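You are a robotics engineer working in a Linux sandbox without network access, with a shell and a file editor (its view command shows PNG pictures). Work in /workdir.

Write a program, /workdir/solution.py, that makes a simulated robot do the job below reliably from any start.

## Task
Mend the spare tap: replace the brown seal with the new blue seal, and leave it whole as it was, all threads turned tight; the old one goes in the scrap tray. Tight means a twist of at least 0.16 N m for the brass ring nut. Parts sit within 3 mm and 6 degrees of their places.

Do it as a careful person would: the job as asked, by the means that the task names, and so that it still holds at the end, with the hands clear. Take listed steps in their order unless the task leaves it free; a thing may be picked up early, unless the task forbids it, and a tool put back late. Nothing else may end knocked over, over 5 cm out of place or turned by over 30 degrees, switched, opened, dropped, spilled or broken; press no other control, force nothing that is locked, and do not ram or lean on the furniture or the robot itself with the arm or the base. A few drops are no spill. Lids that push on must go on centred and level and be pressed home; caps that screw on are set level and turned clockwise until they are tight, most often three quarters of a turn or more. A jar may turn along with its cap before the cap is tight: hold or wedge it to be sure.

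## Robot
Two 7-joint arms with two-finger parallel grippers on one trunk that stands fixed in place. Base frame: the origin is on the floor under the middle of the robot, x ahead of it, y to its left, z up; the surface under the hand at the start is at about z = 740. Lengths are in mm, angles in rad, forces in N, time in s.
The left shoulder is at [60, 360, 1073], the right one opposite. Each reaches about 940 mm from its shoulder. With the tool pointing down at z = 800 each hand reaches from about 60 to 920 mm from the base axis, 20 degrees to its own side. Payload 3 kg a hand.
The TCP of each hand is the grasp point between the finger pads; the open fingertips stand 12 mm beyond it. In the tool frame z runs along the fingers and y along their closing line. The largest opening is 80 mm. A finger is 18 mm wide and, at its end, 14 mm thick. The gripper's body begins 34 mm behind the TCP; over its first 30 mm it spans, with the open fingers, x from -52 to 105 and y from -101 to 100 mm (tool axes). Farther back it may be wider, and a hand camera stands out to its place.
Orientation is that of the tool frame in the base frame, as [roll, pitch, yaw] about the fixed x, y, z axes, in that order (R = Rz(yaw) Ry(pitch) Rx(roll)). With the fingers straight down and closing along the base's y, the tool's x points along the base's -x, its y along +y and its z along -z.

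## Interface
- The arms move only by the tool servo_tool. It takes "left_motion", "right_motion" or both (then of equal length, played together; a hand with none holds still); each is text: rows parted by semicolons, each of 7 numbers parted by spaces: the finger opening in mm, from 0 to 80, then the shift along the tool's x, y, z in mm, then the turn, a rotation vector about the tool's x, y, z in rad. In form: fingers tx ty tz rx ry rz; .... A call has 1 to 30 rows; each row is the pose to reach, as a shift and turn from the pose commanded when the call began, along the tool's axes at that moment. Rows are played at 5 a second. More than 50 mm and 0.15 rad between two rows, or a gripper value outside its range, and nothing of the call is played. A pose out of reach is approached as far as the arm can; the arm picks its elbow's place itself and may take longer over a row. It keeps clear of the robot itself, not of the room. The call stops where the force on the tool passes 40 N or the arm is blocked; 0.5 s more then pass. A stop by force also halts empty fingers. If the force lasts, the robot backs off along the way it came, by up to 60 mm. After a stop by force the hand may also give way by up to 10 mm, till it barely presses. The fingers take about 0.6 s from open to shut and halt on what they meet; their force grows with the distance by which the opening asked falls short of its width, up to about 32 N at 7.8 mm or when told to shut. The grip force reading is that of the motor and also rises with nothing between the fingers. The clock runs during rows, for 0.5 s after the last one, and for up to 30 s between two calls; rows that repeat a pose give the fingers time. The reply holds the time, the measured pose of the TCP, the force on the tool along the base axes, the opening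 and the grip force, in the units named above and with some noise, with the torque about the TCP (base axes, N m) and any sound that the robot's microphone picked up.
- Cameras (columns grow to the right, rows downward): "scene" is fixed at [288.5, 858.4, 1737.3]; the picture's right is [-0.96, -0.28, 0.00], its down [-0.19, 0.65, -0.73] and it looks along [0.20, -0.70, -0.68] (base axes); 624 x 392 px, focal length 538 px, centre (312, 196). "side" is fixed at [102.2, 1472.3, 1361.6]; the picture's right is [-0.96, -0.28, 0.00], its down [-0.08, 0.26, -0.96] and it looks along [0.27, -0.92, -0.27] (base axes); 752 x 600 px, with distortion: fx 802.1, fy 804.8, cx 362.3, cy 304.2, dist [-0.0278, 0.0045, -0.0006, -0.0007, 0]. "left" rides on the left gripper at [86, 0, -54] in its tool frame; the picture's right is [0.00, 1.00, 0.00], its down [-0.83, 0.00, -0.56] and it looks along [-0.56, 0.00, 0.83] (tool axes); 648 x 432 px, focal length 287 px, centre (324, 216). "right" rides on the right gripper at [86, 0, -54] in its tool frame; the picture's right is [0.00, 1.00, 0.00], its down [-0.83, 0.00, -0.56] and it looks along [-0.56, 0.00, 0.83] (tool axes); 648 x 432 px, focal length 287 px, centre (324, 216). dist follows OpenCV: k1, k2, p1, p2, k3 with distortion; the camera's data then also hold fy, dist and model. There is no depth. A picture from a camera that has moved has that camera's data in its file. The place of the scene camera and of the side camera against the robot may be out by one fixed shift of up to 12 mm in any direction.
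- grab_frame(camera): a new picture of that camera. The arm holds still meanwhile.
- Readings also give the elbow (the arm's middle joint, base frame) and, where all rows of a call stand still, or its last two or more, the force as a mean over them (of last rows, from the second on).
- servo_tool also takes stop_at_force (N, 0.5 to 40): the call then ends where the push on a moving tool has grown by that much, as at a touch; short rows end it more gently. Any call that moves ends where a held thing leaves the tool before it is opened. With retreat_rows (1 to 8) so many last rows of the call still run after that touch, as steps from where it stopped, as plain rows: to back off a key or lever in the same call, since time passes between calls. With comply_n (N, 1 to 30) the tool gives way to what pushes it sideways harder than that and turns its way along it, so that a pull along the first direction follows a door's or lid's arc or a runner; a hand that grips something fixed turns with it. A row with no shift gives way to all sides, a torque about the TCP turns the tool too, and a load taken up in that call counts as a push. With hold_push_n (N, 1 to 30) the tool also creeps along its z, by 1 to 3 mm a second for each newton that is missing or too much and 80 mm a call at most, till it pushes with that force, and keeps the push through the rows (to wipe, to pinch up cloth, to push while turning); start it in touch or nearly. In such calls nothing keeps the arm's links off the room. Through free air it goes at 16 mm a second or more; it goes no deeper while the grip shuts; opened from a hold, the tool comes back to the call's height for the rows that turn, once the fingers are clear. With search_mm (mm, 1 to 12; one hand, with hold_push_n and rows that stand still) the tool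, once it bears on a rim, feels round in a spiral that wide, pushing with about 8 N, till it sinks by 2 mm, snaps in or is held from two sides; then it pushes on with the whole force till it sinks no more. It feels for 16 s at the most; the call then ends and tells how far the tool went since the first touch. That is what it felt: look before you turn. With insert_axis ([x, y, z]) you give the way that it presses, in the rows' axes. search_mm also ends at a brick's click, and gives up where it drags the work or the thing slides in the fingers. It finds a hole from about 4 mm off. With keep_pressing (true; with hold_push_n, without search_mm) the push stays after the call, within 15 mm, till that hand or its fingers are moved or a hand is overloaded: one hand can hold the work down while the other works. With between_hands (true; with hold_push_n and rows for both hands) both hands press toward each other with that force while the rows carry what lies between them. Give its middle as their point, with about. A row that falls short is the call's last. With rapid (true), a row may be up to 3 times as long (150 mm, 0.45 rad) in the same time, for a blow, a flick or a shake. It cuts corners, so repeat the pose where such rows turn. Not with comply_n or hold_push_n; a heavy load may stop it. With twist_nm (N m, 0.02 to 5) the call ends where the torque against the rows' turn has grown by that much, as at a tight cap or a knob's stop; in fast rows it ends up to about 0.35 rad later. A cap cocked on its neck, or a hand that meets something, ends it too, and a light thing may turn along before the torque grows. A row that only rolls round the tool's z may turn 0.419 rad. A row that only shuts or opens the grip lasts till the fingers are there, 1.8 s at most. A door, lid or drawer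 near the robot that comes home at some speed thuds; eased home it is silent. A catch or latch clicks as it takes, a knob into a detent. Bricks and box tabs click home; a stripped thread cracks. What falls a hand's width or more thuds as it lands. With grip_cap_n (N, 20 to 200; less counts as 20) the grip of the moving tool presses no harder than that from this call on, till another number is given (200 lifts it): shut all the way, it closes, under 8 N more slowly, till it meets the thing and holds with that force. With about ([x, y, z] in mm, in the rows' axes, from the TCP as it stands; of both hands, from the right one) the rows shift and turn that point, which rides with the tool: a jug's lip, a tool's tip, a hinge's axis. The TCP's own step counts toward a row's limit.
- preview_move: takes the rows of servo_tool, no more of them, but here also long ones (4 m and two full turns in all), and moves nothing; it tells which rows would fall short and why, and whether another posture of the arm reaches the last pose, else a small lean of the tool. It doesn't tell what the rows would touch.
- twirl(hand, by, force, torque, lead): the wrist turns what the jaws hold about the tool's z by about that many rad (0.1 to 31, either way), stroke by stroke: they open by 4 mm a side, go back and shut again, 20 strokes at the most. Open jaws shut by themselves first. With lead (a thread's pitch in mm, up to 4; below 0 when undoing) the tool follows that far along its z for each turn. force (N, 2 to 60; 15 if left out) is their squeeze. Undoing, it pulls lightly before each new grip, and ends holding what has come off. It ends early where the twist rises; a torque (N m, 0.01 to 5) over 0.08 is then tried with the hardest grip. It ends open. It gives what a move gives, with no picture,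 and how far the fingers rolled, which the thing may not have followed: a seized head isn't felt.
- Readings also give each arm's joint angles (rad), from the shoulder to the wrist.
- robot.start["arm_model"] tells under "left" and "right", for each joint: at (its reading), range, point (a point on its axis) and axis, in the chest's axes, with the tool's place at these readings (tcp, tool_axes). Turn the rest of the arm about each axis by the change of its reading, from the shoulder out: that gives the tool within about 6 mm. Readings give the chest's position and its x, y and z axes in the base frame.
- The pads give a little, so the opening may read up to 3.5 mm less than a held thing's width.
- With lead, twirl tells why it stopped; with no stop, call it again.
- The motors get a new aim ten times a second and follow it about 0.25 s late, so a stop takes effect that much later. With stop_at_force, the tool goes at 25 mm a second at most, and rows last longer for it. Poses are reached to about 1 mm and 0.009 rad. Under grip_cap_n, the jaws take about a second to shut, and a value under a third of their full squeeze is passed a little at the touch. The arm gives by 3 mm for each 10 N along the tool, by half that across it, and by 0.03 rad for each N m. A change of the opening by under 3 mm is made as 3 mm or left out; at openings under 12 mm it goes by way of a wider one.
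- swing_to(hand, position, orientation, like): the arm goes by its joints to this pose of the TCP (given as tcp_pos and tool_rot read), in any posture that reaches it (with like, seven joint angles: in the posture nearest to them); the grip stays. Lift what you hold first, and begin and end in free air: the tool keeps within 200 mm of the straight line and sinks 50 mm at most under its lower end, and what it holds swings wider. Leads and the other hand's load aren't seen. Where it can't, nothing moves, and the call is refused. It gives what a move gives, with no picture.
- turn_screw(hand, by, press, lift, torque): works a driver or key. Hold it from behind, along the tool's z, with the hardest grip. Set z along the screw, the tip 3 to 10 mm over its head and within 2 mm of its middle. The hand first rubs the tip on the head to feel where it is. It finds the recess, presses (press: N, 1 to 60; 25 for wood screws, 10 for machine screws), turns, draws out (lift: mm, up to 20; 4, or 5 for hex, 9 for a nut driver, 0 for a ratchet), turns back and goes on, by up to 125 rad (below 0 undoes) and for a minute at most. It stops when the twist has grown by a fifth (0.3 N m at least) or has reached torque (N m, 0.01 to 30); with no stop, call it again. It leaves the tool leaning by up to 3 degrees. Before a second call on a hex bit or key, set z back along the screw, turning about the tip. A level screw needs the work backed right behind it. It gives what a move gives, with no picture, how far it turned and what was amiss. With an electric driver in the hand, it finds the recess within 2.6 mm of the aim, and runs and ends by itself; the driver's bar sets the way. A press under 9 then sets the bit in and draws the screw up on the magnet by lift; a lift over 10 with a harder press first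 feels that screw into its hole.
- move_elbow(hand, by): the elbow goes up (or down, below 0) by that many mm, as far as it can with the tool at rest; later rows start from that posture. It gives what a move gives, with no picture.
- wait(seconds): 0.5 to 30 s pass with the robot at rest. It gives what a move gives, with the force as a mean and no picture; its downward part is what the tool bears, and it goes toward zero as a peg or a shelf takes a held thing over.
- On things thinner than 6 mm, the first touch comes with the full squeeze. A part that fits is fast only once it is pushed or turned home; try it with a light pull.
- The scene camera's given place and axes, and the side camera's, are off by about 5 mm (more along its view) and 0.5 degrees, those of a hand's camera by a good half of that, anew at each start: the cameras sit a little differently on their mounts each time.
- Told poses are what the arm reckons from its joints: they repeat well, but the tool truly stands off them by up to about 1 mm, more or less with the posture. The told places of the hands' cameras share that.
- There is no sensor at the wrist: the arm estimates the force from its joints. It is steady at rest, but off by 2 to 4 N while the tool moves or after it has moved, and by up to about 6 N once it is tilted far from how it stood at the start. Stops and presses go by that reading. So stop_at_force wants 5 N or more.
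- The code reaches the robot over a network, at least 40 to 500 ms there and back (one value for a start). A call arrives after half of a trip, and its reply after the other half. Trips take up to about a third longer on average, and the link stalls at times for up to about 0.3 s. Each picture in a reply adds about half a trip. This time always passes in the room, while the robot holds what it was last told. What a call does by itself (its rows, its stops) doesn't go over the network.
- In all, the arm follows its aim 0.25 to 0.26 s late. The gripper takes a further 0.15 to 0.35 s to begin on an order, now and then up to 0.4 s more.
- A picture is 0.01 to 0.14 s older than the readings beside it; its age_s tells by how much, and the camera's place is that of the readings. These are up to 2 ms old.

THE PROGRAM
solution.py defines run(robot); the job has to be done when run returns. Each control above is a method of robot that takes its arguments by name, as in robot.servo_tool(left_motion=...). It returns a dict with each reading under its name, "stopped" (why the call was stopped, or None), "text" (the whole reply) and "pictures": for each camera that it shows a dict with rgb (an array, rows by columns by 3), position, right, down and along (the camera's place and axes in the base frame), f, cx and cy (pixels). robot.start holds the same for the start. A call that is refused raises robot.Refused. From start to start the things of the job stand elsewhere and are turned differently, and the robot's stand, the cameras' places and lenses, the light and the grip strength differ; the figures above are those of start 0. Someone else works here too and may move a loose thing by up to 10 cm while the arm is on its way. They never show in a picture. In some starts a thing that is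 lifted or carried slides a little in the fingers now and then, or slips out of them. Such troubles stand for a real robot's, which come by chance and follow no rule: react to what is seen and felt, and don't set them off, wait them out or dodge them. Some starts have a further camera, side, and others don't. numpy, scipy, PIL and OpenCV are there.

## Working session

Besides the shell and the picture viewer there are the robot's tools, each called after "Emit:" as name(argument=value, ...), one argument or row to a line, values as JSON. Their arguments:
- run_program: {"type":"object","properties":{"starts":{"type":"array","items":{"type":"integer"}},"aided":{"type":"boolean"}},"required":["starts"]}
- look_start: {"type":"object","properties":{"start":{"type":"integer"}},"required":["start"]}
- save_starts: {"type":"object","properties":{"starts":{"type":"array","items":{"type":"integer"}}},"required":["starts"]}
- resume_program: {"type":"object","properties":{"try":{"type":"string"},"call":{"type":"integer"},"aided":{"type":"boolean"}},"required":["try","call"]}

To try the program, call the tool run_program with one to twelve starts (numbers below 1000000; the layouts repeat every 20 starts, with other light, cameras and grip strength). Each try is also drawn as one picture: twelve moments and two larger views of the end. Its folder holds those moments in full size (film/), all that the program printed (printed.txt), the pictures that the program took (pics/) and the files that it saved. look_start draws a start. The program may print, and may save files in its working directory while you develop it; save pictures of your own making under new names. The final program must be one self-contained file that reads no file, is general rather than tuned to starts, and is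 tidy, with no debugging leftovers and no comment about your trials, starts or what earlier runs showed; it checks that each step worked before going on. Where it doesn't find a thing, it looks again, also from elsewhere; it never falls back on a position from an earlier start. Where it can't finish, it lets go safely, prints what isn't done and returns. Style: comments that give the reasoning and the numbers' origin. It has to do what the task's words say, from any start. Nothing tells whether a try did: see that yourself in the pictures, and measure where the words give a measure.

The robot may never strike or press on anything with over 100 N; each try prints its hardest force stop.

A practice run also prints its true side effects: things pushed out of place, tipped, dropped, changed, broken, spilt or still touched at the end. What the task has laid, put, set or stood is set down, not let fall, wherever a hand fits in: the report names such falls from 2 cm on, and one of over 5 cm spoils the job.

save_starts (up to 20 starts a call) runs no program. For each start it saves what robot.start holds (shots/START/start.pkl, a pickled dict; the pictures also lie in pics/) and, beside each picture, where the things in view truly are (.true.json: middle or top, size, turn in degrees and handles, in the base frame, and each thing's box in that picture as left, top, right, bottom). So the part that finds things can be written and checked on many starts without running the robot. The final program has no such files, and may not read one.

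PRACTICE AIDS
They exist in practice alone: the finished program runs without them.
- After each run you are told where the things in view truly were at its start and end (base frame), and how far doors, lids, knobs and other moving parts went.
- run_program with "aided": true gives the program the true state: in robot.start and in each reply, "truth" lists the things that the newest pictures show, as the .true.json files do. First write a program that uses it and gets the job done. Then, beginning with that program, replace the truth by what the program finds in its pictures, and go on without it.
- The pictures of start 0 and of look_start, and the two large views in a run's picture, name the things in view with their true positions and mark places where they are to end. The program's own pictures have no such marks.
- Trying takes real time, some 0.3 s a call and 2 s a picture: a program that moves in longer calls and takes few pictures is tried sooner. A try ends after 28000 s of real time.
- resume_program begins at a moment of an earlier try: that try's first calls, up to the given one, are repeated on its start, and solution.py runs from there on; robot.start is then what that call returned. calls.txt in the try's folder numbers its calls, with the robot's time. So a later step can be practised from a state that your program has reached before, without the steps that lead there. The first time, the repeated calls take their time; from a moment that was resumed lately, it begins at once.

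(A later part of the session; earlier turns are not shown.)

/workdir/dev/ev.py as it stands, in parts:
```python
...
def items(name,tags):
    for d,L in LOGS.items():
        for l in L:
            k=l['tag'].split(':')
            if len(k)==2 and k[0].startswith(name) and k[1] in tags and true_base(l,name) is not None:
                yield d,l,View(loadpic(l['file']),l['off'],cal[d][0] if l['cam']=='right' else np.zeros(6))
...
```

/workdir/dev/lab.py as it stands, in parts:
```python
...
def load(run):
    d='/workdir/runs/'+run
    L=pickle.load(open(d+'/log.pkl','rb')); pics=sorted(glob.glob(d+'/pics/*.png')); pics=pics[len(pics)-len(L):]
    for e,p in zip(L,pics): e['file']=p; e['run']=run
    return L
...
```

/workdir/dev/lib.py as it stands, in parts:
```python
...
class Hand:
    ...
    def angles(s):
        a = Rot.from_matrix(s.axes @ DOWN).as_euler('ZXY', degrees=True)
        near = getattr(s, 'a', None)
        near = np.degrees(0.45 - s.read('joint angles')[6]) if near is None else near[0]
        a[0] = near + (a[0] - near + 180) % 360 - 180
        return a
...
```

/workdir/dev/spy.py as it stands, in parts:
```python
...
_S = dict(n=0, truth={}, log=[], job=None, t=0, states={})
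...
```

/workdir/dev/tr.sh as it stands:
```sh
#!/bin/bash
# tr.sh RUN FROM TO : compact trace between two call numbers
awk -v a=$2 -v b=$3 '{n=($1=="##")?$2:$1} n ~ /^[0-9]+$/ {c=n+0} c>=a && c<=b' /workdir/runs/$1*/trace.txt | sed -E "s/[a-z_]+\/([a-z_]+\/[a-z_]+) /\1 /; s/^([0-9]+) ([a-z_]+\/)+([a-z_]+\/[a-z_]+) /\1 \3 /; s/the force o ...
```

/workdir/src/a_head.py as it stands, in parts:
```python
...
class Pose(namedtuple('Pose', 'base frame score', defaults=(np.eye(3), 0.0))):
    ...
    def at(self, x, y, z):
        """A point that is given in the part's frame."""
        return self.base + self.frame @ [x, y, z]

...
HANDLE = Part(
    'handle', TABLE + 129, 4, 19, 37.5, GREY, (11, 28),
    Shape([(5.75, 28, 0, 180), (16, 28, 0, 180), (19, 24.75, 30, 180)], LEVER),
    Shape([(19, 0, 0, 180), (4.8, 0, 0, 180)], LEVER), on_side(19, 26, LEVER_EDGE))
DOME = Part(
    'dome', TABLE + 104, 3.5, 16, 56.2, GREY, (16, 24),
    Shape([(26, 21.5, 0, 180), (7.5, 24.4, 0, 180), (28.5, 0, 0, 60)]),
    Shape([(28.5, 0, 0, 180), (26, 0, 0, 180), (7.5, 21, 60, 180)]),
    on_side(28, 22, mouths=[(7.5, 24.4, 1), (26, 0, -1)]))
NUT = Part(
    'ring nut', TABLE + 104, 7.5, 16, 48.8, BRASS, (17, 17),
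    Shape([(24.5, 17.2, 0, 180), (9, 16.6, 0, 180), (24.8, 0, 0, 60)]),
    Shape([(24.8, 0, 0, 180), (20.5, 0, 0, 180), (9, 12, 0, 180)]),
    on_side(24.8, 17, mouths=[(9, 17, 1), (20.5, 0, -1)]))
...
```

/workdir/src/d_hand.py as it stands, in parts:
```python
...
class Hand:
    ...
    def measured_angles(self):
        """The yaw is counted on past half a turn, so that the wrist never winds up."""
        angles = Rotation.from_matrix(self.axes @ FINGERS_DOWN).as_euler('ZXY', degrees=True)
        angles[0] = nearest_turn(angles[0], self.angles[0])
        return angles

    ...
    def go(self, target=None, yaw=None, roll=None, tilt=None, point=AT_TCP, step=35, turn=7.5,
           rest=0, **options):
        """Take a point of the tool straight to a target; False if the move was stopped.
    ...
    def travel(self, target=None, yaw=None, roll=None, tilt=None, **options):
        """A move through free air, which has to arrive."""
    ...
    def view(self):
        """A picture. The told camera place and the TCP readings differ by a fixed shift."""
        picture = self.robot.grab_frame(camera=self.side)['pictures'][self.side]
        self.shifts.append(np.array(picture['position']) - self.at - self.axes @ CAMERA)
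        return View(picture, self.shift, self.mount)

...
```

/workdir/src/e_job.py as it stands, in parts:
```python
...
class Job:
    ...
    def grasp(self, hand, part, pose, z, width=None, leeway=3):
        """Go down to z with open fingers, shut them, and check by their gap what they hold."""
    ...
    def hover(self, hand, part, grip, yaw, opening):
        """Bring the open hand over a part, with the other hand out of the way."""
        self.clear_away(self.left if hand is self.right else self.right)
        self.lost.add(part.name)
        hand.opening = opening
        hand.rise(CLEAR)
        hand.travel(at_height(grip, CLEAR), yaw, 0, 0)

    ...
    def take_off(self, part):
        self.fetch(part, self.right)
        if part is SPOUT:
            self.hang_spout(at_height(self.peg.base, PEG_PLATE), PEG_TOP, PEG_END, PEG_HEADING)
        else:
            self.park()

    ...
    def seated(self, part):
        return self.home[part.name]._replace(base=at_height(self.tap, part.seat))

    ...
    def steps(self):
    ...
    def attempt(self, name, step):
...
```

```bash
cd /workdir && dev/tr.sh 084_start45 250 305 230; cat runs/084_start45/trace.txt | grep -n "tighten" | cut -c1-330; python - <<'E'
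import json,glob
for f in sorted(glob.glob('/workdir/runs/084_start45/pics/*.true.json'))[-1:]: print(f)
E
ls runs/084_start45
```

```text
250 grasp/fingers r t533 [-150.3 -169.7 755.6] [90. -0.2 0.1] F [0.4 -0.8 0.6] gap 48.9 E285,-373,1310 
251 pick_up/rise r t536 [-149.5 -170. 944.9] [90. -0.2 0.1] F [-0.4 1.6 -1.9] gap 48.9 E141,-344,1389 
252 put_on/travel r t539 [0.3 -0.2 945. ] [145.2 -0.2 0. ] F [-0.9 -0.8 -1.3] gap 48.6 E301,-344,1293 
253 check_load/view PIC right
 load ring nut moved [-0. 0. 0.] axis [-0.1 -0. ] head -154.5 score 0.58 base z 929.4 ERR [-0.1 -0.6 -0.1] true tilt 0 yaw -47.0
254 carry/travel r t541 [0.4 0.2 904.5] [145.1 -0.2 0. ] F [-0.2 -0.1 1.2] gap 48.6 E314,-342,1277 
255 lower/feel r t544 [-0.2 -0.5 869.1] [145.1 -0.1 0. ] F [-0.9 -1. 1.5] gap 48.6 E325,-341,1263 {f6} r14 TOUCH 
256 lower/feel r t546 [-0.4 0.1 864. ] [145.2 -0.1 0. ] F [-0.2 -0.7 2.6] gap 48.6 E326,-340,1260 {f6} r4 TOUCH 
257 tighten/fingers r t548 [0.6 -0.8 863.8] [145.2 -0.1 0. ] F [-1.4 0.5 2.4] gap 68.7 E327,-340,1261 
258 tighten/travel r t549 [-0.5 -0.6 864.7] [145.1 -0.1 0. ] F [-0.9 0.3 1.2] gap 68.7 E326,-341,1262 
259 put_on/tighten r t626 [-0.2 0.1 860.7] [12.2 -0.1 0.1] F [-1.5 0.4 0.1] gap 74.1 E302,-273,1275 {'by': 25, 'force': 20, 'torque': 0.3, 'lead': 1.5} the twist at the wrist rose to the torque asked for ['fingers rolled: 18.78', 
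260 release/fingers r t627 [-0.2 0.1 860.8] [12.2 -0.1 0.1] F [-1.6 0.5 0.2] gap 69.3 E302,-273,1275 
261 release/rise r t629 [-0.3 -0.4 945.6] [12.2 -0.1 0.1] F [1.2 0. -1.3] gap 69.3 E275,-284,1307 
262 inspect/view PIC right
## 262 put on the dome
263 hover/travel r t633 [-149.8 -243.2 945.5] [90.1 0. -0.1] F [0.6 1. 0.2] gap 76.2 E135,-357,1391 
264 pick_up/travel r t635 [-149.6 -244.8 805.8] [90. 0.1 -0.1] F [0. -0.5 -0.1] gap 76.2 E239,-366,1346 
265 pick_up/view PIC right
266 pick_up/travel r t636 [-149.4 -244.6 780.3] [90. 0.1 -0.1] F [-0.7 0.1 0.9] gap 76.2 E260,-366,1331 
267 grasp/feel r t639 [-149.2 -244.7 756.1] [90. 0.1 -0.1] F [0.7 1.2 2. ] gap 76.2 E278,-365,1316 {f8} 
268 grasp/fingers r t641 [-149.3 -244.8 755.9] [90. 0.1 -0.1] F [0.6 1.4 2. ] gap 55.5 E278,-365,1316 
269 pick_up/rise r t644 [-149.6 -244.9 945.7] [90. 0.1 -0.1] F [0.5 -0.7 -1.6] gap 55.5 E136,-357,1391 
270 put_on/travel r t646 [0.2 0.2 945. ] [145. -0.2 0.1] F [-1.1 0.1 -1.2] gap 55.5 E285,-307,1303 
271 check_load/view PIC right
 load dome moved [-0. 0. 0.] axis [0.2 0.4] head -0.1 score 0.72 base z 929.1 ERR [-0.2 -0. 0.1] true tilt 0 yaw -90.0
272 carry/travel r t648 [0.4 -0.8 904.6] [144.9 0. -0.1] F [-0.1 0.2 0.6] gap 55.5 E298,-306,1288 
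273 lower/feel r t652 [0.6 -0.3 875.6] [144.9 0. -0.1] F [0.3 -0.4 -1.5] gap 55.5 E308,-304,1278 {f6} r12 TOUCH 
274 lower/feel r t654 [0.5 -0.1 860.8] [144.9 0. -0.1] F [-0.8 0.9 0.8] gap 55.5 E313,-302,1271 {f6} r8 TOUCH 
275 put_on/press_home r t657 [-0. -0.2 859.5] [145. 0. 0.] F [-3.3 1.1 1.8] gap 55.5 E313,-302,1271 {f26} r10 TOUCH 
276 release/fingers r t659 [0.8 -1.3 859.5] [145. 0. 0.] F [0. 1.1 0. ] gap 76.5 E314,-303,1271 
277 release/rise r t661 [0.2 -0.8 945. ] [145. -0.1 0. ] F [-1.2 -0.4 -1.4] gap 76.5 E286,-310,1302 
278 inspect/view PIC right
## 278 put on the handle
279 hover/travel r t664 [-150. -319.8 945.4] [90.1 -0.3 -0.3] F [-0.1 1.7 0.2] gap 57.6 E137,-369,1389 
280 pick_up/travel r t666 [-149.3 -319.2 809.5] [90.2 -0.2 -0.1] F [0. 0.2 1. ] gap 57.6 E236,-392,1345 
281 pick_up/view PIC right
282 pick_up/travel r t668 [-149.1 -320.2 783.8] [90.2 -0.2 -0.1] F [-0.8 0.1 1.4] gap 57.6 E255,-395,1332 
283 grasp/feel r t670 [-148.5 -320.1 758.9] [90.2 -0.2 -0.1] F [-0.9 0.6 1.6] gap 57.6 E273,-398,1317 {f8} 
284 grasp/fingers r t672 [-148.6 -320.1 758.8] [90.2 -0.2 -0.1] F [-0.8 0.6 1.6] gap 37.5 E273,-398,1317 
285 pick_up/rise r t675 [-149.1 -320.3 945.2] [90.2 -0.1 -0.2] F [-0.1 -1.4 -2.4] gap 37.5 E138,-370,1390 
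286 put_on/travel r t678 [0.5 0. 944.4] [90.2 -0. 0. ] F [-1.6 -0.4 -1.2] gap 37.5 E284,-303,1304 
287 check_load/view PIC right
 load handle moved [0. 0. 0.] axis [0.1 -0.2] head -90.1 score 0.59 base z 925.6 ERR [-0.5 -0.2 -0.1] true tilt 0 yaw -91.0
288 carry/travel r t681 [-0.2 -0.8 907. ] [90.2 -0. 0.1] F [0.5 -0.5 -0.4] gap 37.5 E294,-299,1291 
289 lower/feel r t684 [0.2 -0.4 889.3] [90.2 -0. 0. ] F [0.2 -0.2 1.8] gap 37.5 E301,-299,1284 {f6} r8 TOUCH 
290 put_on/press_home r t687 [0.2 -0.1 887.8] [90.2 -0.2 -0.1] F [-0.8 -0.9 1.1] gap 37.5 E301,-299,1284 {f26} r13 TOUCH 
291 release/fingers r t689 [0.1 -1. 886.8] [90.2 -0.2 -0.1] F [0. -0.7 -0.6] gap 57.6 E301,-299,1284 
292 release/rise r t691 [0.1 -0.8 945.1] [90.2 -0.2 -0.1] F [-0.3 0.9 -1.1] gap 57.6 E282,-303,1305 
293 inspect/view PIC right
## 293 swing the spout back
294 hover/travel r t696 [-94.3 66.1 944.5] [-35. 0. -0.3] F [0.1 -1.3 -1.9] gap 77.7 E221,-260,1339 
295 swing_back/travel r t697 [-94.4 65.3 887.2] [-34.8 0. -0.2] F [0.5 0.3 0.6] gap 77.7 E242,-249,1319 
296 grasp/feel r t700 [-94.4 65.3 857.9] [-34.8 0. -0.2] F [-0.1 -0.3 2.7] gap 77.7 E253,-242,1309 {f8} 
297 grasp/fingers r t702 [-94.5 65.3 857.8] [-34.7 0. -0.3] F [-0.1 0.1 2.4] gap 18.6 E253,-242,1309 
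298 release/fingers r t704 [-94.4 65.3 857.7] [-34.7 -0.2 0.2] F [0.5 -0.7 1.2] gap 44.7 E254,-242,1307 
299 release/rise r t706 [-94.4 65.4 944. ] [-34.7 -0.2 0.2] F [-0.4 0. -1.9] gap 44.7 E221,-262,1339 
## 299 swing the lever back
300 hover/travel r t710 [0.5 -72.2 944.4] [90.3 0.3 0. ] F [-0.6 2. -1.6] gap 77.7 E270,-326,1320 
301 swing_back/travel r t711 [0.4 -72.1 929.2] [90.1 0.3 0. ] F [0. 1. -1.2] gap 77.7 E276,-326,1314 
302 grasp/feel r t714 [-0.1 -71.5 899.2] [90. 0.3 0. ] F [1.6 0.5 1.2] gap 77.7 E287,-324,1305 {f8} 
303 grasp/fingers r t716 [0.1 -72.2 899.6] [90. 0.3 0.1] F [1. 0.6 0.1] gap 15.6 E287,-324,1305 
304 release/fingers r t718 [0.1 -72.2 899.6] [90. 0.3 0.1] F [1.2 0.5 0.1] gap 44.4 E287,-324,1305 
305 release/rise r t720 [-0. -71.8 945. ] [90. 0.3 0. ] F [-0.9 -0.3 -2.6] gap 44.4 E271,-326,1320 
t=720 calls=305
16:257 put_on/tighten/fingers r t548 [  0.6  -0.8 863.8] [145.2  -0.1   0. ] F [-1.4  0.5  2.4] Tz 0.12 gap 68.7 E327,-340,1261   
17:258 put_on/tighten/travel r t549 [ -0.5  -0.6 864.7] [145.1  -0.1   0. ] F [-0.9  0.3  1.2] Tz 0.07 gap 68.7 E326,-341,1262   
18:259 put_on/tighten r t626 [ -0.2   0.1 860.7] [12.2 -0.1  0.1] F [-1.5  0.4  0.1] Tz 0.13 gap 74.1 E302,-273,1275 {'by': 25, 'force': 20, 'torque': 0.3, 'lead': 1.5} the twist at the wrist rose to the torque asked for ['fingers rolled: 18.78', 'strokes: 8']
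calls.txt
film
film.png
log.pkl
pics
printed.txt
q.pkl
solution.py
states.pkl
trace.txt
```

```bash
cd /workdir && cat > dev/x12.py <<'E'

def experiment(job, robot):
    hand = job.right
    for n, s in job.steps()[-2:]: job.attempt(n, s)
    for part in (HANDLE, DOME): job.take_off(part)
    pose = job.seated(NUT)
    job.hover(hand, NUT, pose.at(0, 0, 16), 145, 69); hand.travel(pose.at(0, 0, 36)); job.grasp(hand, NUT, pose, NUT.seat + 16)
    def show(tag):
        r = robot.wait(seconds=1.0); hand.view(); t = [v for k, v in _S['truth'].items() if 'ring nut' in k][0]
        print(tag, 'Tz', r['right_torque'][2], 'hand yaw %.1f' % hand.measured_angles()[0], 'nut yaw', t['yaw'], t['centre'][2])
    show('rest')
    for k in range(5):
        hand.go(yaw=hand.angles[0] - 0.5); show('tighter')
    for k in range(14):
        hand.go(yaw=hand.angles[0] + 0.5); show('back')
E
python dev/mk.py 084_start45 "swing the spout" dev/x12.py 2>&1 | tail -2; python - <<'E'
import pickle
s=pickle.load(open('/workdir/runs/084_start45/states.pkl','rb')); print({k:v[0] for k,v in s.items()})
E
tail -3 runs/084_start45/calls.txt; head -3 runs/084_start45/calls.txt
```

```text
call 293 swing the spout back
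{243: 'put on the ring nut', 262: 'put on the dome', 278: 'put on the handle', 293: 'swing the spout back', 299: 'swing the lever back'}
303 716.2 s servo_tool
304 718.1 s servo_tool
305 719.5 s servo_tool
1 1.9 s servo_tool
2 3.8 s servo_tool
3 4.2 s grab_frame
```

Emit:
resume_program(
  try="084_start45",
  call=293,
  aided=true,
)

```text
start 45: the program ran to its end; ended at 841 s after 75 calls; force stops 0; side effects: none; picture: runs/085_start45/film.png
truly, at the start (base frame, mm): foot gasket middle [685.0, -100.0, 777.0], turned -90.0 degrees; foot flange middle [685.0, -100.0, 785.0], turned -90.0 degrees; blue seal middle [579.0, -65.0, 756.0], turned -66.0 degrees; swivel spout middle [621.0, -55.0, 839.0], turned 145.0 degrees; slip ring middle [685.0, -100.0, 840.0], turned -90.0 degrees; dome cover middle [685.0, -100.0, 856.0], turned -90.0 degrees; chrome handle middle [685.0, -137.0, 887.0], turned -90.0 degrees; brown seal middle [685.0, -100.0, 795.0], turned -90.0 degrees; scrap top [755.0, 110.0, 744.0], turned -90.0 degrees; swan neck spout middle [675.0, 379.0, 810.0], turned -90.0 degrees; blue knob middle [575.0, 390.0, 753.0], turned -90.0 degrees; clear housing middle [565.0, 480.0, 804.0], turned -90.0 degrees; ring rest middle [550.0, -1.0, 746.0], turned -66.0 degrees; scrap tray middle [755.0, 110.0, 751.0], turned -90.0 degrees; clear housing middle [665.0, 480.0, 804.0], turned -90.0 degrees; clear housing middle [765.0, 480.0, 804.0], turned -90.0 degrees
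truly, at the end (base frame, mm): foot gasket middle [685.0, -100.0, 777.0], turned -90.0 degrees; foot flange middle [685.0, -100.0, 785.0], turned -90.0 degrees; blue seal middle [685.0, -100.0, 795.0], turned 172.0 degrees; swivel spout middle [621.0, -55.0, 839.0], turned 145.0 degrees; slip ring middle [685.0, -100.0, 839.0], turned -126.0 degrees; valve cartridge middle [685.0, -100.0, 853.0], turned -90.0 degrees; brass ring nut middle [685.0, -100.0, 852.0], turned -42.0 degrees; dome cover middle [539.0, -344.0, 752.0], turned -145.0 degrees; chrome handle middle [536.0, -457.0, 758.0], turned -90.0 degrees; brown seal middle [755.0, 113.0, 748.0], turned -86.0 degrees; scrap top [755.0, 110.0, 744.0], turned -90.0 degrees; clear housing middle [565.0, 480.0, 804.0], turned -90.0 degrees; ring rest middle [549.0, 0.0, 746.0], turned -66.0 degrees; clear housing middle [665.0, 480.0, 804.0], turned -90.0 degrees; blue knob middle [575.0, 390.0, 753.0], turned -90.0 degrees; swan neck spout middle [675.0, 379.0, 810.0], turned -90.0 degrees
Trying to swing the spout back: the right hand cannot reach its goal.
Trying to swing the lever back: the fingers closed to 0, which is not the handle.
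Trying to swing the lever back: the fingers closed to 0, which is not the handle.
Trying to swing the lever back: the fingers closed to 0, which is not the handle.
Trying to swing the lever back: the fingers closed to 0, which is not the handle.
Trying to swing the lever back: the fingers closed to 0, which is not the handle.
Trying to swing the lever back: the fingers closed to 0, which is not the handle.
Trying to swing the lever back: the fingers closed to 0, which is not the handle.
Trying to swing the lever back: the fingers closed to 0, which is not the handle.
Trying to swing the lever back: the fingers closed to 0, which is not the handle.
Trying to swing the lever back: the fingers closed to 0, which is not the handle.
Traceback (most recent call last):
  File "solution.py", line 1815, in run
    else: _resume(spy)
          ~~~~~~~^^^^^
  File "solution.py", line 1822, in _resume
    if 'experiment' in globals(): return experiment(job, spy)
                                         ~~~~~~~~~~^^^^^^^^^^
  File "solution.py", line 1830, in experiment
    for part in (HANDLE, DOME): job.take_off(part)
                                ~~~~~~~~~~~~^^^^^^
  File "solution.py", line 1392, in take_off
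    self.fetch(part, self.right)
    ~~~~~~~~~~^^^^^^^^^^^^^^^^^^
  File "solution.py", line 1179, in fetch
    pose = self.locate(part)
  File "solution.py", line 1796, in _lo
    was = part.name in job.lost; p = _loc(job, part)
                                     ~~~~^^^^^^^^^^^
  File "solution.py", line 1070, in locate
    pose = best([pose, self.look_on_bench(part)], GLIMPSED)
                       ~~~~~~~~~~~~~~~~~~^^^^^^
  File "solution.py", line 1106, in look_on_bench
    for place, overview, marks in self.sightings(part):
                                  ~~~~~~~~~~~~~~^^^^^^
  File "solution.py", line 1093, in sightings
    mask = tints(view)[1] if part is NEW_SEAL else new_edges(view, self.overviews[k])
                                                                   ~~~~~~~~~~~~~~^^^
IndexError: list index out of range
t=840 calls=368
```

```bash
cd /workdir && sed -i 's/job.steps()\[-2:\]/job.steps()[-5:]/' dev/x12.py && python dev/mk.py 080_start45 "put on the ring nut" dev/x12.py
```

```text
call 243 put on the ring nut
```

Emit:
resume_program(
  try="080_start45",
  call=243,
  aided=true,
)

```text
start 45: the program ran to its end; ended at 843 s after 147 calls; force stops 0; side effects: mt nut is still touched; picture: runs/086_start45/film.png
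truly, at the start (base frame, mm): foot gasket middle [685.0, -100.0, 777.0], turned -90.0 degrees; foot flange middle [685.0, -100.0, 785.0], turned -90.0 degrees; blue seal middle [579.0, -65.0, 756.0], turned -66.0 degrees; swivel spout middle [621.0, -55.0, 839.0], turned 145.0 degrees; slip ring middle [685.0, -100.0, 840.0], turned -90.0 degrees; dome cover middle [685.0, -100.0, 856.0], turned -90.0 degrees; chrome handle middle [685.0, -137.0, 887.0], turned -90.0 degrees; brown seal middle [685.0, -100.0, 795.0], turned -90.0 degrees; scrap top [755.0, 110.0, 744.0], turned -90.0 degrees; swan neck spout middle [675.0, 379.0, 810.0], turned -90.0 degrees; blue knob middle [575.0, 390.0, 753.0], turned -90.0 degrees; clear housing middle [565.0, 480.0, 804.0], turned -90.0 degrees; ring rest middle [550.0, -1.0, 746.0], turned -66.0 degrees; scrap tray middle [755.0, 110.0, 751.0], turned -90.0 degrees; clear housing middle [665.0, 480.0, 804.0], turned -90.0 degrees; clear housing middle [765.0, 480.0, 804.0], turned -90.0 degrees
truly, at the end (base frame, mm): foot gasket middle [685.0, -100.0, 777.0], turned -90.0 degrees; foot flange middle [685.0, -100.0, 785.0], turned -90.0 degrees; blue seal middle [685.0, -100.0, 795.0], turned 173.0 degrees; swivel spout middle [620.0, -55.0, 839.0], turned 145.0 degrees; slip ring middle [685.0, -100.0, 840.0], turned -102.0 degrees; valve cartridge middle [685.0, -100.0, 853.0], turned -90.0 degrees; brass ring nut middle [685.0, -100.0, 852.0], turned -41.0 degrees; dome cover middle [535.0, -345.0, 752.0], turned -145.0 degrees; chrome handle middle [536.0, -457.0, 758.0], turned -90.0 degrees; brown seal middle [755.0, 113.0, 748.0], turned -86.0 degrees; scrap top [755.0, 110.0, 744.0], turned -90.0 degrees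; ring rest middle [549.0, 0.0, 746.0], turned -66.0 degrees; leaflet middle [924.0, -33.0, 873.0], turned -89.0 degrees; scrap tray middle [755.0, 110.0, 751.0], turned -90.0 degrees; clear housing middle [565.0, 480.0, 804.0], turned -90.0 degrees; clear housing middle [665.0, 480.0, 804.0], turned -90.0 degrees
rest Tz 0.15 hand yaw 145.0 nut yaw -42.0 852.0
tighter Tz 0.36 hand yaw 144.9 nut yaw -42.0 852.0
tighter Tz 0.38 hand yaw 144.3 nut yaw -42.0 852.0
tighter Tz 0.49 hand yaw 143.8 nut yaw -43.0 852.0
tighter Tz 0.48 hand yaw 143.8 nut yaw -43.0 852.0
tighter Tz 0.51 hand yaw 143.3 nut yaw -43.0 852.0
back Tz 0.48 hand yaw 143.3 nut yaw -43.0 852.0
back Tz 0.24 hand yaw 143.3 nut yaw -43.0 852.0
back Tz -0.02 hand yaw 143.4 nut yaw -43.0 852.0
back Tz -0.04 hand yaw 143.9 nut yaw -43.0 852.0
back Tz 0.0 hand yaw 144.5 nut yaw -43.0 852.0
back Tz -0.01 hand yaw 145.2 nut yaw -43.0 852.0
back Tz -0.02 hand yaw 145.3 nut yaw -43.0 852.0
back Tz -0.01 hand yaw 146.0 nut yaw -43.0 852.0
back Tz 0.07 hand yaw 146.8 nut yaw -43.0 852.0
back Tz -0.04 hand yaw 146.9 nut yaw -43.0 852.0
back Tz -0.05 hand yaw 147.5 nut yaw -43.0 852.0
back Tz -0.03 hand yaw 148.1 nut yaw -42.0 852.0
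back Tz -0.01 hand yaw 148.7 nut yaw -42.0 852.0
back Tz -0.01 hand yaw 149.3 nut yaw -41.0 852.0
t=843 calls=390
```

```bash
cd /workdir; ls; wc -l src/*; cat src/a_head.py
```

```text
dev
pics
runs
shots
solution.py
src
src_v1
src_v2
src_v3
src_v4
src_v5
start0
  181 src/a_head.py
  211 src/b_vision.py
  235 src/c_find.py
  280 src/d_hand.py
  805 src/e_job.py
 1712 total
"""Mend the spare tap: strip it down, swap the brown seal for the blue one, and rebuild it.

From the bottom up the tap is: flange, seal, spout sleeve, slip ring, ring nut, dome and handle.
All of them are threaded on a brass post, which ends in a thin stem. The right hand does the work;
the left one takes the old seal to the tray, which lies on its side. Things are found with the
hand cameras, and each step is checked by sight, touch, grip width or sound before the next.

Lengths are in mm, forces in N and angles in degrees, unless a name says otherwise.
"""
from collections import namedtuple
from functools import partial

import cv2
import numpy as np
from scipy import ndimage
from scipy.optimize import least_squares
from scipy.spatial import KDTree
from scipy.spatial.transform import Rotation

UP = np.array([0.0, 0.0, 1.0])
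FLAT = np.array([1.0, 1.0, 0.0])


def unit(vector):
    return vector / np.linalg.norm(vector)


def level(heading):
    """A level frame whose x points along a heading."""
    return Rotation.from_euler('z', heading, degrees=True).as_matrix()


def leaning(heading, angle):
    """The same frame with its x dipped by an angle."""
    return Rotation.from_euler('ZY', [heading, angle], degrees=True).as_matrix()


def toward(heading):
    return level(heading)[:, 0]


def heading_of(vector):
    return np.degrees(np.arctan2(vector[1], vector[0]))


def nearest_turn(angle, near, period=360):
    """The angle, give or take whole periods, that lies nearest to another."""
    return near + (angle - near + period / 2) % period - period / 2


def apart(one, other):
    """Distance as seen from above."""
    return np.linalg.norm((one - other) * FLAT, axis=-1)


def at_height(point, z):
    return point * FLAT + z * UP


class Pose(namedtuple('Pose', 'base frame score', defaults=(np.eye(3), 0.0))):
    """The middle of a part's underside, its frame (x along its lever or tube, z along its
    axis), and how well a picture bore that out."""

    @property
    def axis(self):
        return self.frame[:, 2]

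    @property
    def heading(self):
        return heading_of(self.frame[:, 0])

    @property
    def lean(self):
        return np.degrees(np.arccos(np.clip(self.axis[2], -1, 1)))

    def at(self, x, y, z):
        """A point that is given in the part's frame."""
        return self.base + self.frame @ [x, y, z]

    def turned(self, point, turn):
        """Turned about a point by a rotation vector in degrees."""
        matrix = Rotation.from_rotvec(turn, degrees=True).as_matrix()
        return Pose(point + matrix @ (self.base - point), matrix @ self.frame)


class Trouble(Exception):
    """A step did not work; it may be tried again."""


class Slip(Trouble):
    """A part has left the fingers at this pose."""

    def __init__(self, part, pose):
        super().__init__(f'the {part.name} slipped out of the fingers')
        self.part, self.pose = part, pose


# --------------------------------------------------------------------------
# The tap and its bench. These are the parts' own sizes, not their places.
# --------------------------------------------------------------------------

TABLE = 740.0               # given by the task
BLOCK_TOP = TABLE + 35      # the tap's wooden block, 145 along the lever and 100 across
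POST_TOP, POST_RADIUS = TABLE + 115, 20
STEM_TOP = TABLE + 143      # the stem is 8 thick
PEG_PLATE = TABLE + 12      # the spout's parking peg is as thick as the post ...
PEG_TOP = TABLE + 46        # ... and stands on a plate of 110 by 80
RAILS = TABLE + 12          # the rest that the new seal comes on
TRAY_FLOOR, TRAY_RIM, TRAY_SIZE = TABLE + 4, TABLE + 22, (100, 130)
CLEAR = TABLE + 205         # at this height of the TCP any held part passes over the stem
HIGH = CLEAR + 60           # for swings by the joints, which may sag by 50
PITCH, THREAD_TURNS = 1.5, 3    # of the nut's thread

# circles: radius, height over the underside, and the arc that can be seen (0 faces the camera).
# rods: straight edges (radius 0) or tubes, from one point to another in the part's frame.
# mouths: radius and height of openings that are seen only from the top (1) or the underside (-1).
Shape = namedtuple('Shape', 'circles rods mouths', defaults=((), ()))


def on_side(radius, height, rods=(), mouths=()):
    """The looks of a cylinder that lies on its side: two rims and the flanks between them."""
    rims = [(radius, 0, 0, 75), (radius, height, 0, 75)]
    return Shape(rims, [((0, 0, 0), (0, 0, height), radius), *rods], mouths)


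# Blue over red is about 0.3 on brass and wood, 0.9 on chrome and white plastic and 2 to 9 on the
# new seal; the old one is brown with pale scale. The limits leave room for a colour cast.
BRASS, GREY, BLUE, MOTTLED = (0, 0.62), (0.55, 1.6), (1.6, np.inf), (0, 1.2)

# seat: height of the underside on the finished tap; slack: how far above that it may come to
# rest before it is pushed or turned home; hold: height of the TCP over the underside; width: what
# the grip reads; face: radius and height of a circle on its top that shows its colour; shape,
# below, beside: its looks upright, upside down and on its side (a ring needs only the first).
Part = namedtuple('Part', 'name seat slack hold width colour face shape below beside',
                  defaults=(None, None))

LEVER = [((30, side, 24.2), (85, side, 33.6), 0) for side in (-8, 8)]
LEVER_EDGE = [((24, 7, 20.5), (56, 7, 26), 2.7), ((58, 7, 26.3), (90, 7, 31.8), 2.7)]
TUBE = [((35, 0, 30.3), (140, 0, 68), 9.5)]

HANDLE = Part(
    'handle', TABLE + 129, 4, 19, 37.5, GREY, (11, 28),
    Shape([(5.75, 28, 0, 180), (16, 28, 0, 180), (19, 24.75, 30, 180)], LEVER),
    Shape([(19, 0, 0, 180), (4.8, 0, 0, 180)], LEVER), on_side(19, 26, LEVER_EDGE))
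DOME = Part(
    'dome', TABLE + 104, 3.5, 16, 56.2, GREY, (16, 24),
    Shape([(26, 21.5, 0, 180), (7.5, 24.4, 0, 180), (28.5, 0, 0, 60)]),
    Shape([(28.5, 0, 0, 180), (26, 0, 0, 180), (7.5, 21, 60, 180)]),
    on_side(28, 22, mouths=[(7.5, 24.4, 1), (26, 0, -1)]))
NUT = Part(
    'ring nut', TABLE + 104, 7.5, 16, 48.8, BRASS, (17, 17),
    Shape([(24.5, 17.2, 0, 180), (9, 16.6, 0, 180), (24.8, 0, 0, 60)]),
    Shape([(24.8, 0, 0, 180), (20.5, 0, 0, 180), (9, 12, 0, 180)]),
    on_side(24.8, 17, mouths=[(9, 17, 1), (20.5, 0, -1)]))
SPOUT = Part(
    'spout', TABLE + 59, 2.5, 40, 18.7, GREY, (23.5, 37),
    Shape([(25.5, 35.5, 0, 180), (21.7, 36, 0, 180), (20.7, 35, 0, 180)], TUBE),
    Shape([(25.5, 0, 0, 180), (21, 0, 0, 180)], TUBE), on_side(25.5, 37, TUBE * 2))
SLIP_RING = Part('slip ring', TABLE + 96, 6, 14, 49.5, GREY, (23, 8), Shape(
    [(25, 8, 0, 180), (21, 8, 0, 180), (25.5, 0.5, 0, 60), (21, 0.5, 130, 180)]))
NEW_SEAL = Part('blue seal', TABLE + 51, 2, 14, 49.5, BLUE, (23.3, 8), SLIP_RING.shape)
# The old seal's top hardly stands out from the wood, so it is known by its dark flanks.
OLD_SEAL = NEW_SEAL._replace(name='brown seal', colour=MOTTLED, shape=Shape(
    [(25.3, 8, 0, 100), (21, 8, 80, 180), (25.3, 2.5, 0, 60), (21, 2.5, 120, 180)]))
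SEALS = (OLD_SEAL, NEW_SEAL)
SQUASHED = 22.7             # what the grip reads on a seal with nothing inside it
LEVER_WIDTH = 15            # and on the handle's lever
TUBE_GRIP = 62              # the spout is held this far out, where its tube clears the block

ASKEW, TOPPLED = 12, 35     # leans beyond which a part is not lying flat, or not standing at all

PLATE = [(-35, -39.5, 12), (75, -39.5, 12), (75, 39.5, 12), (-35, 39.5, 12)]
PEG = Shape([(17.1, 46, 0, 180)], [(PLATE[k - 1], PLATE[k], 0) for k in range(4)])

# What the hand camera sees down the held sleeve: the far side of its lower rim, which shows its
# tilt (counted twice, being short), and the top of the peg or the post, measured from the table.
HELD_SPOUT = SPOUT.shape._replace(circles=SPOUT.shape.circles + [(20.7, 1, 120, 180)] * 2)
PEG_END = Shape([(17.1, 46, 60, 180)])
POST_END = Shape([(14, 116, 60, 180), (19.5, 115.5, 90, 180)])
```

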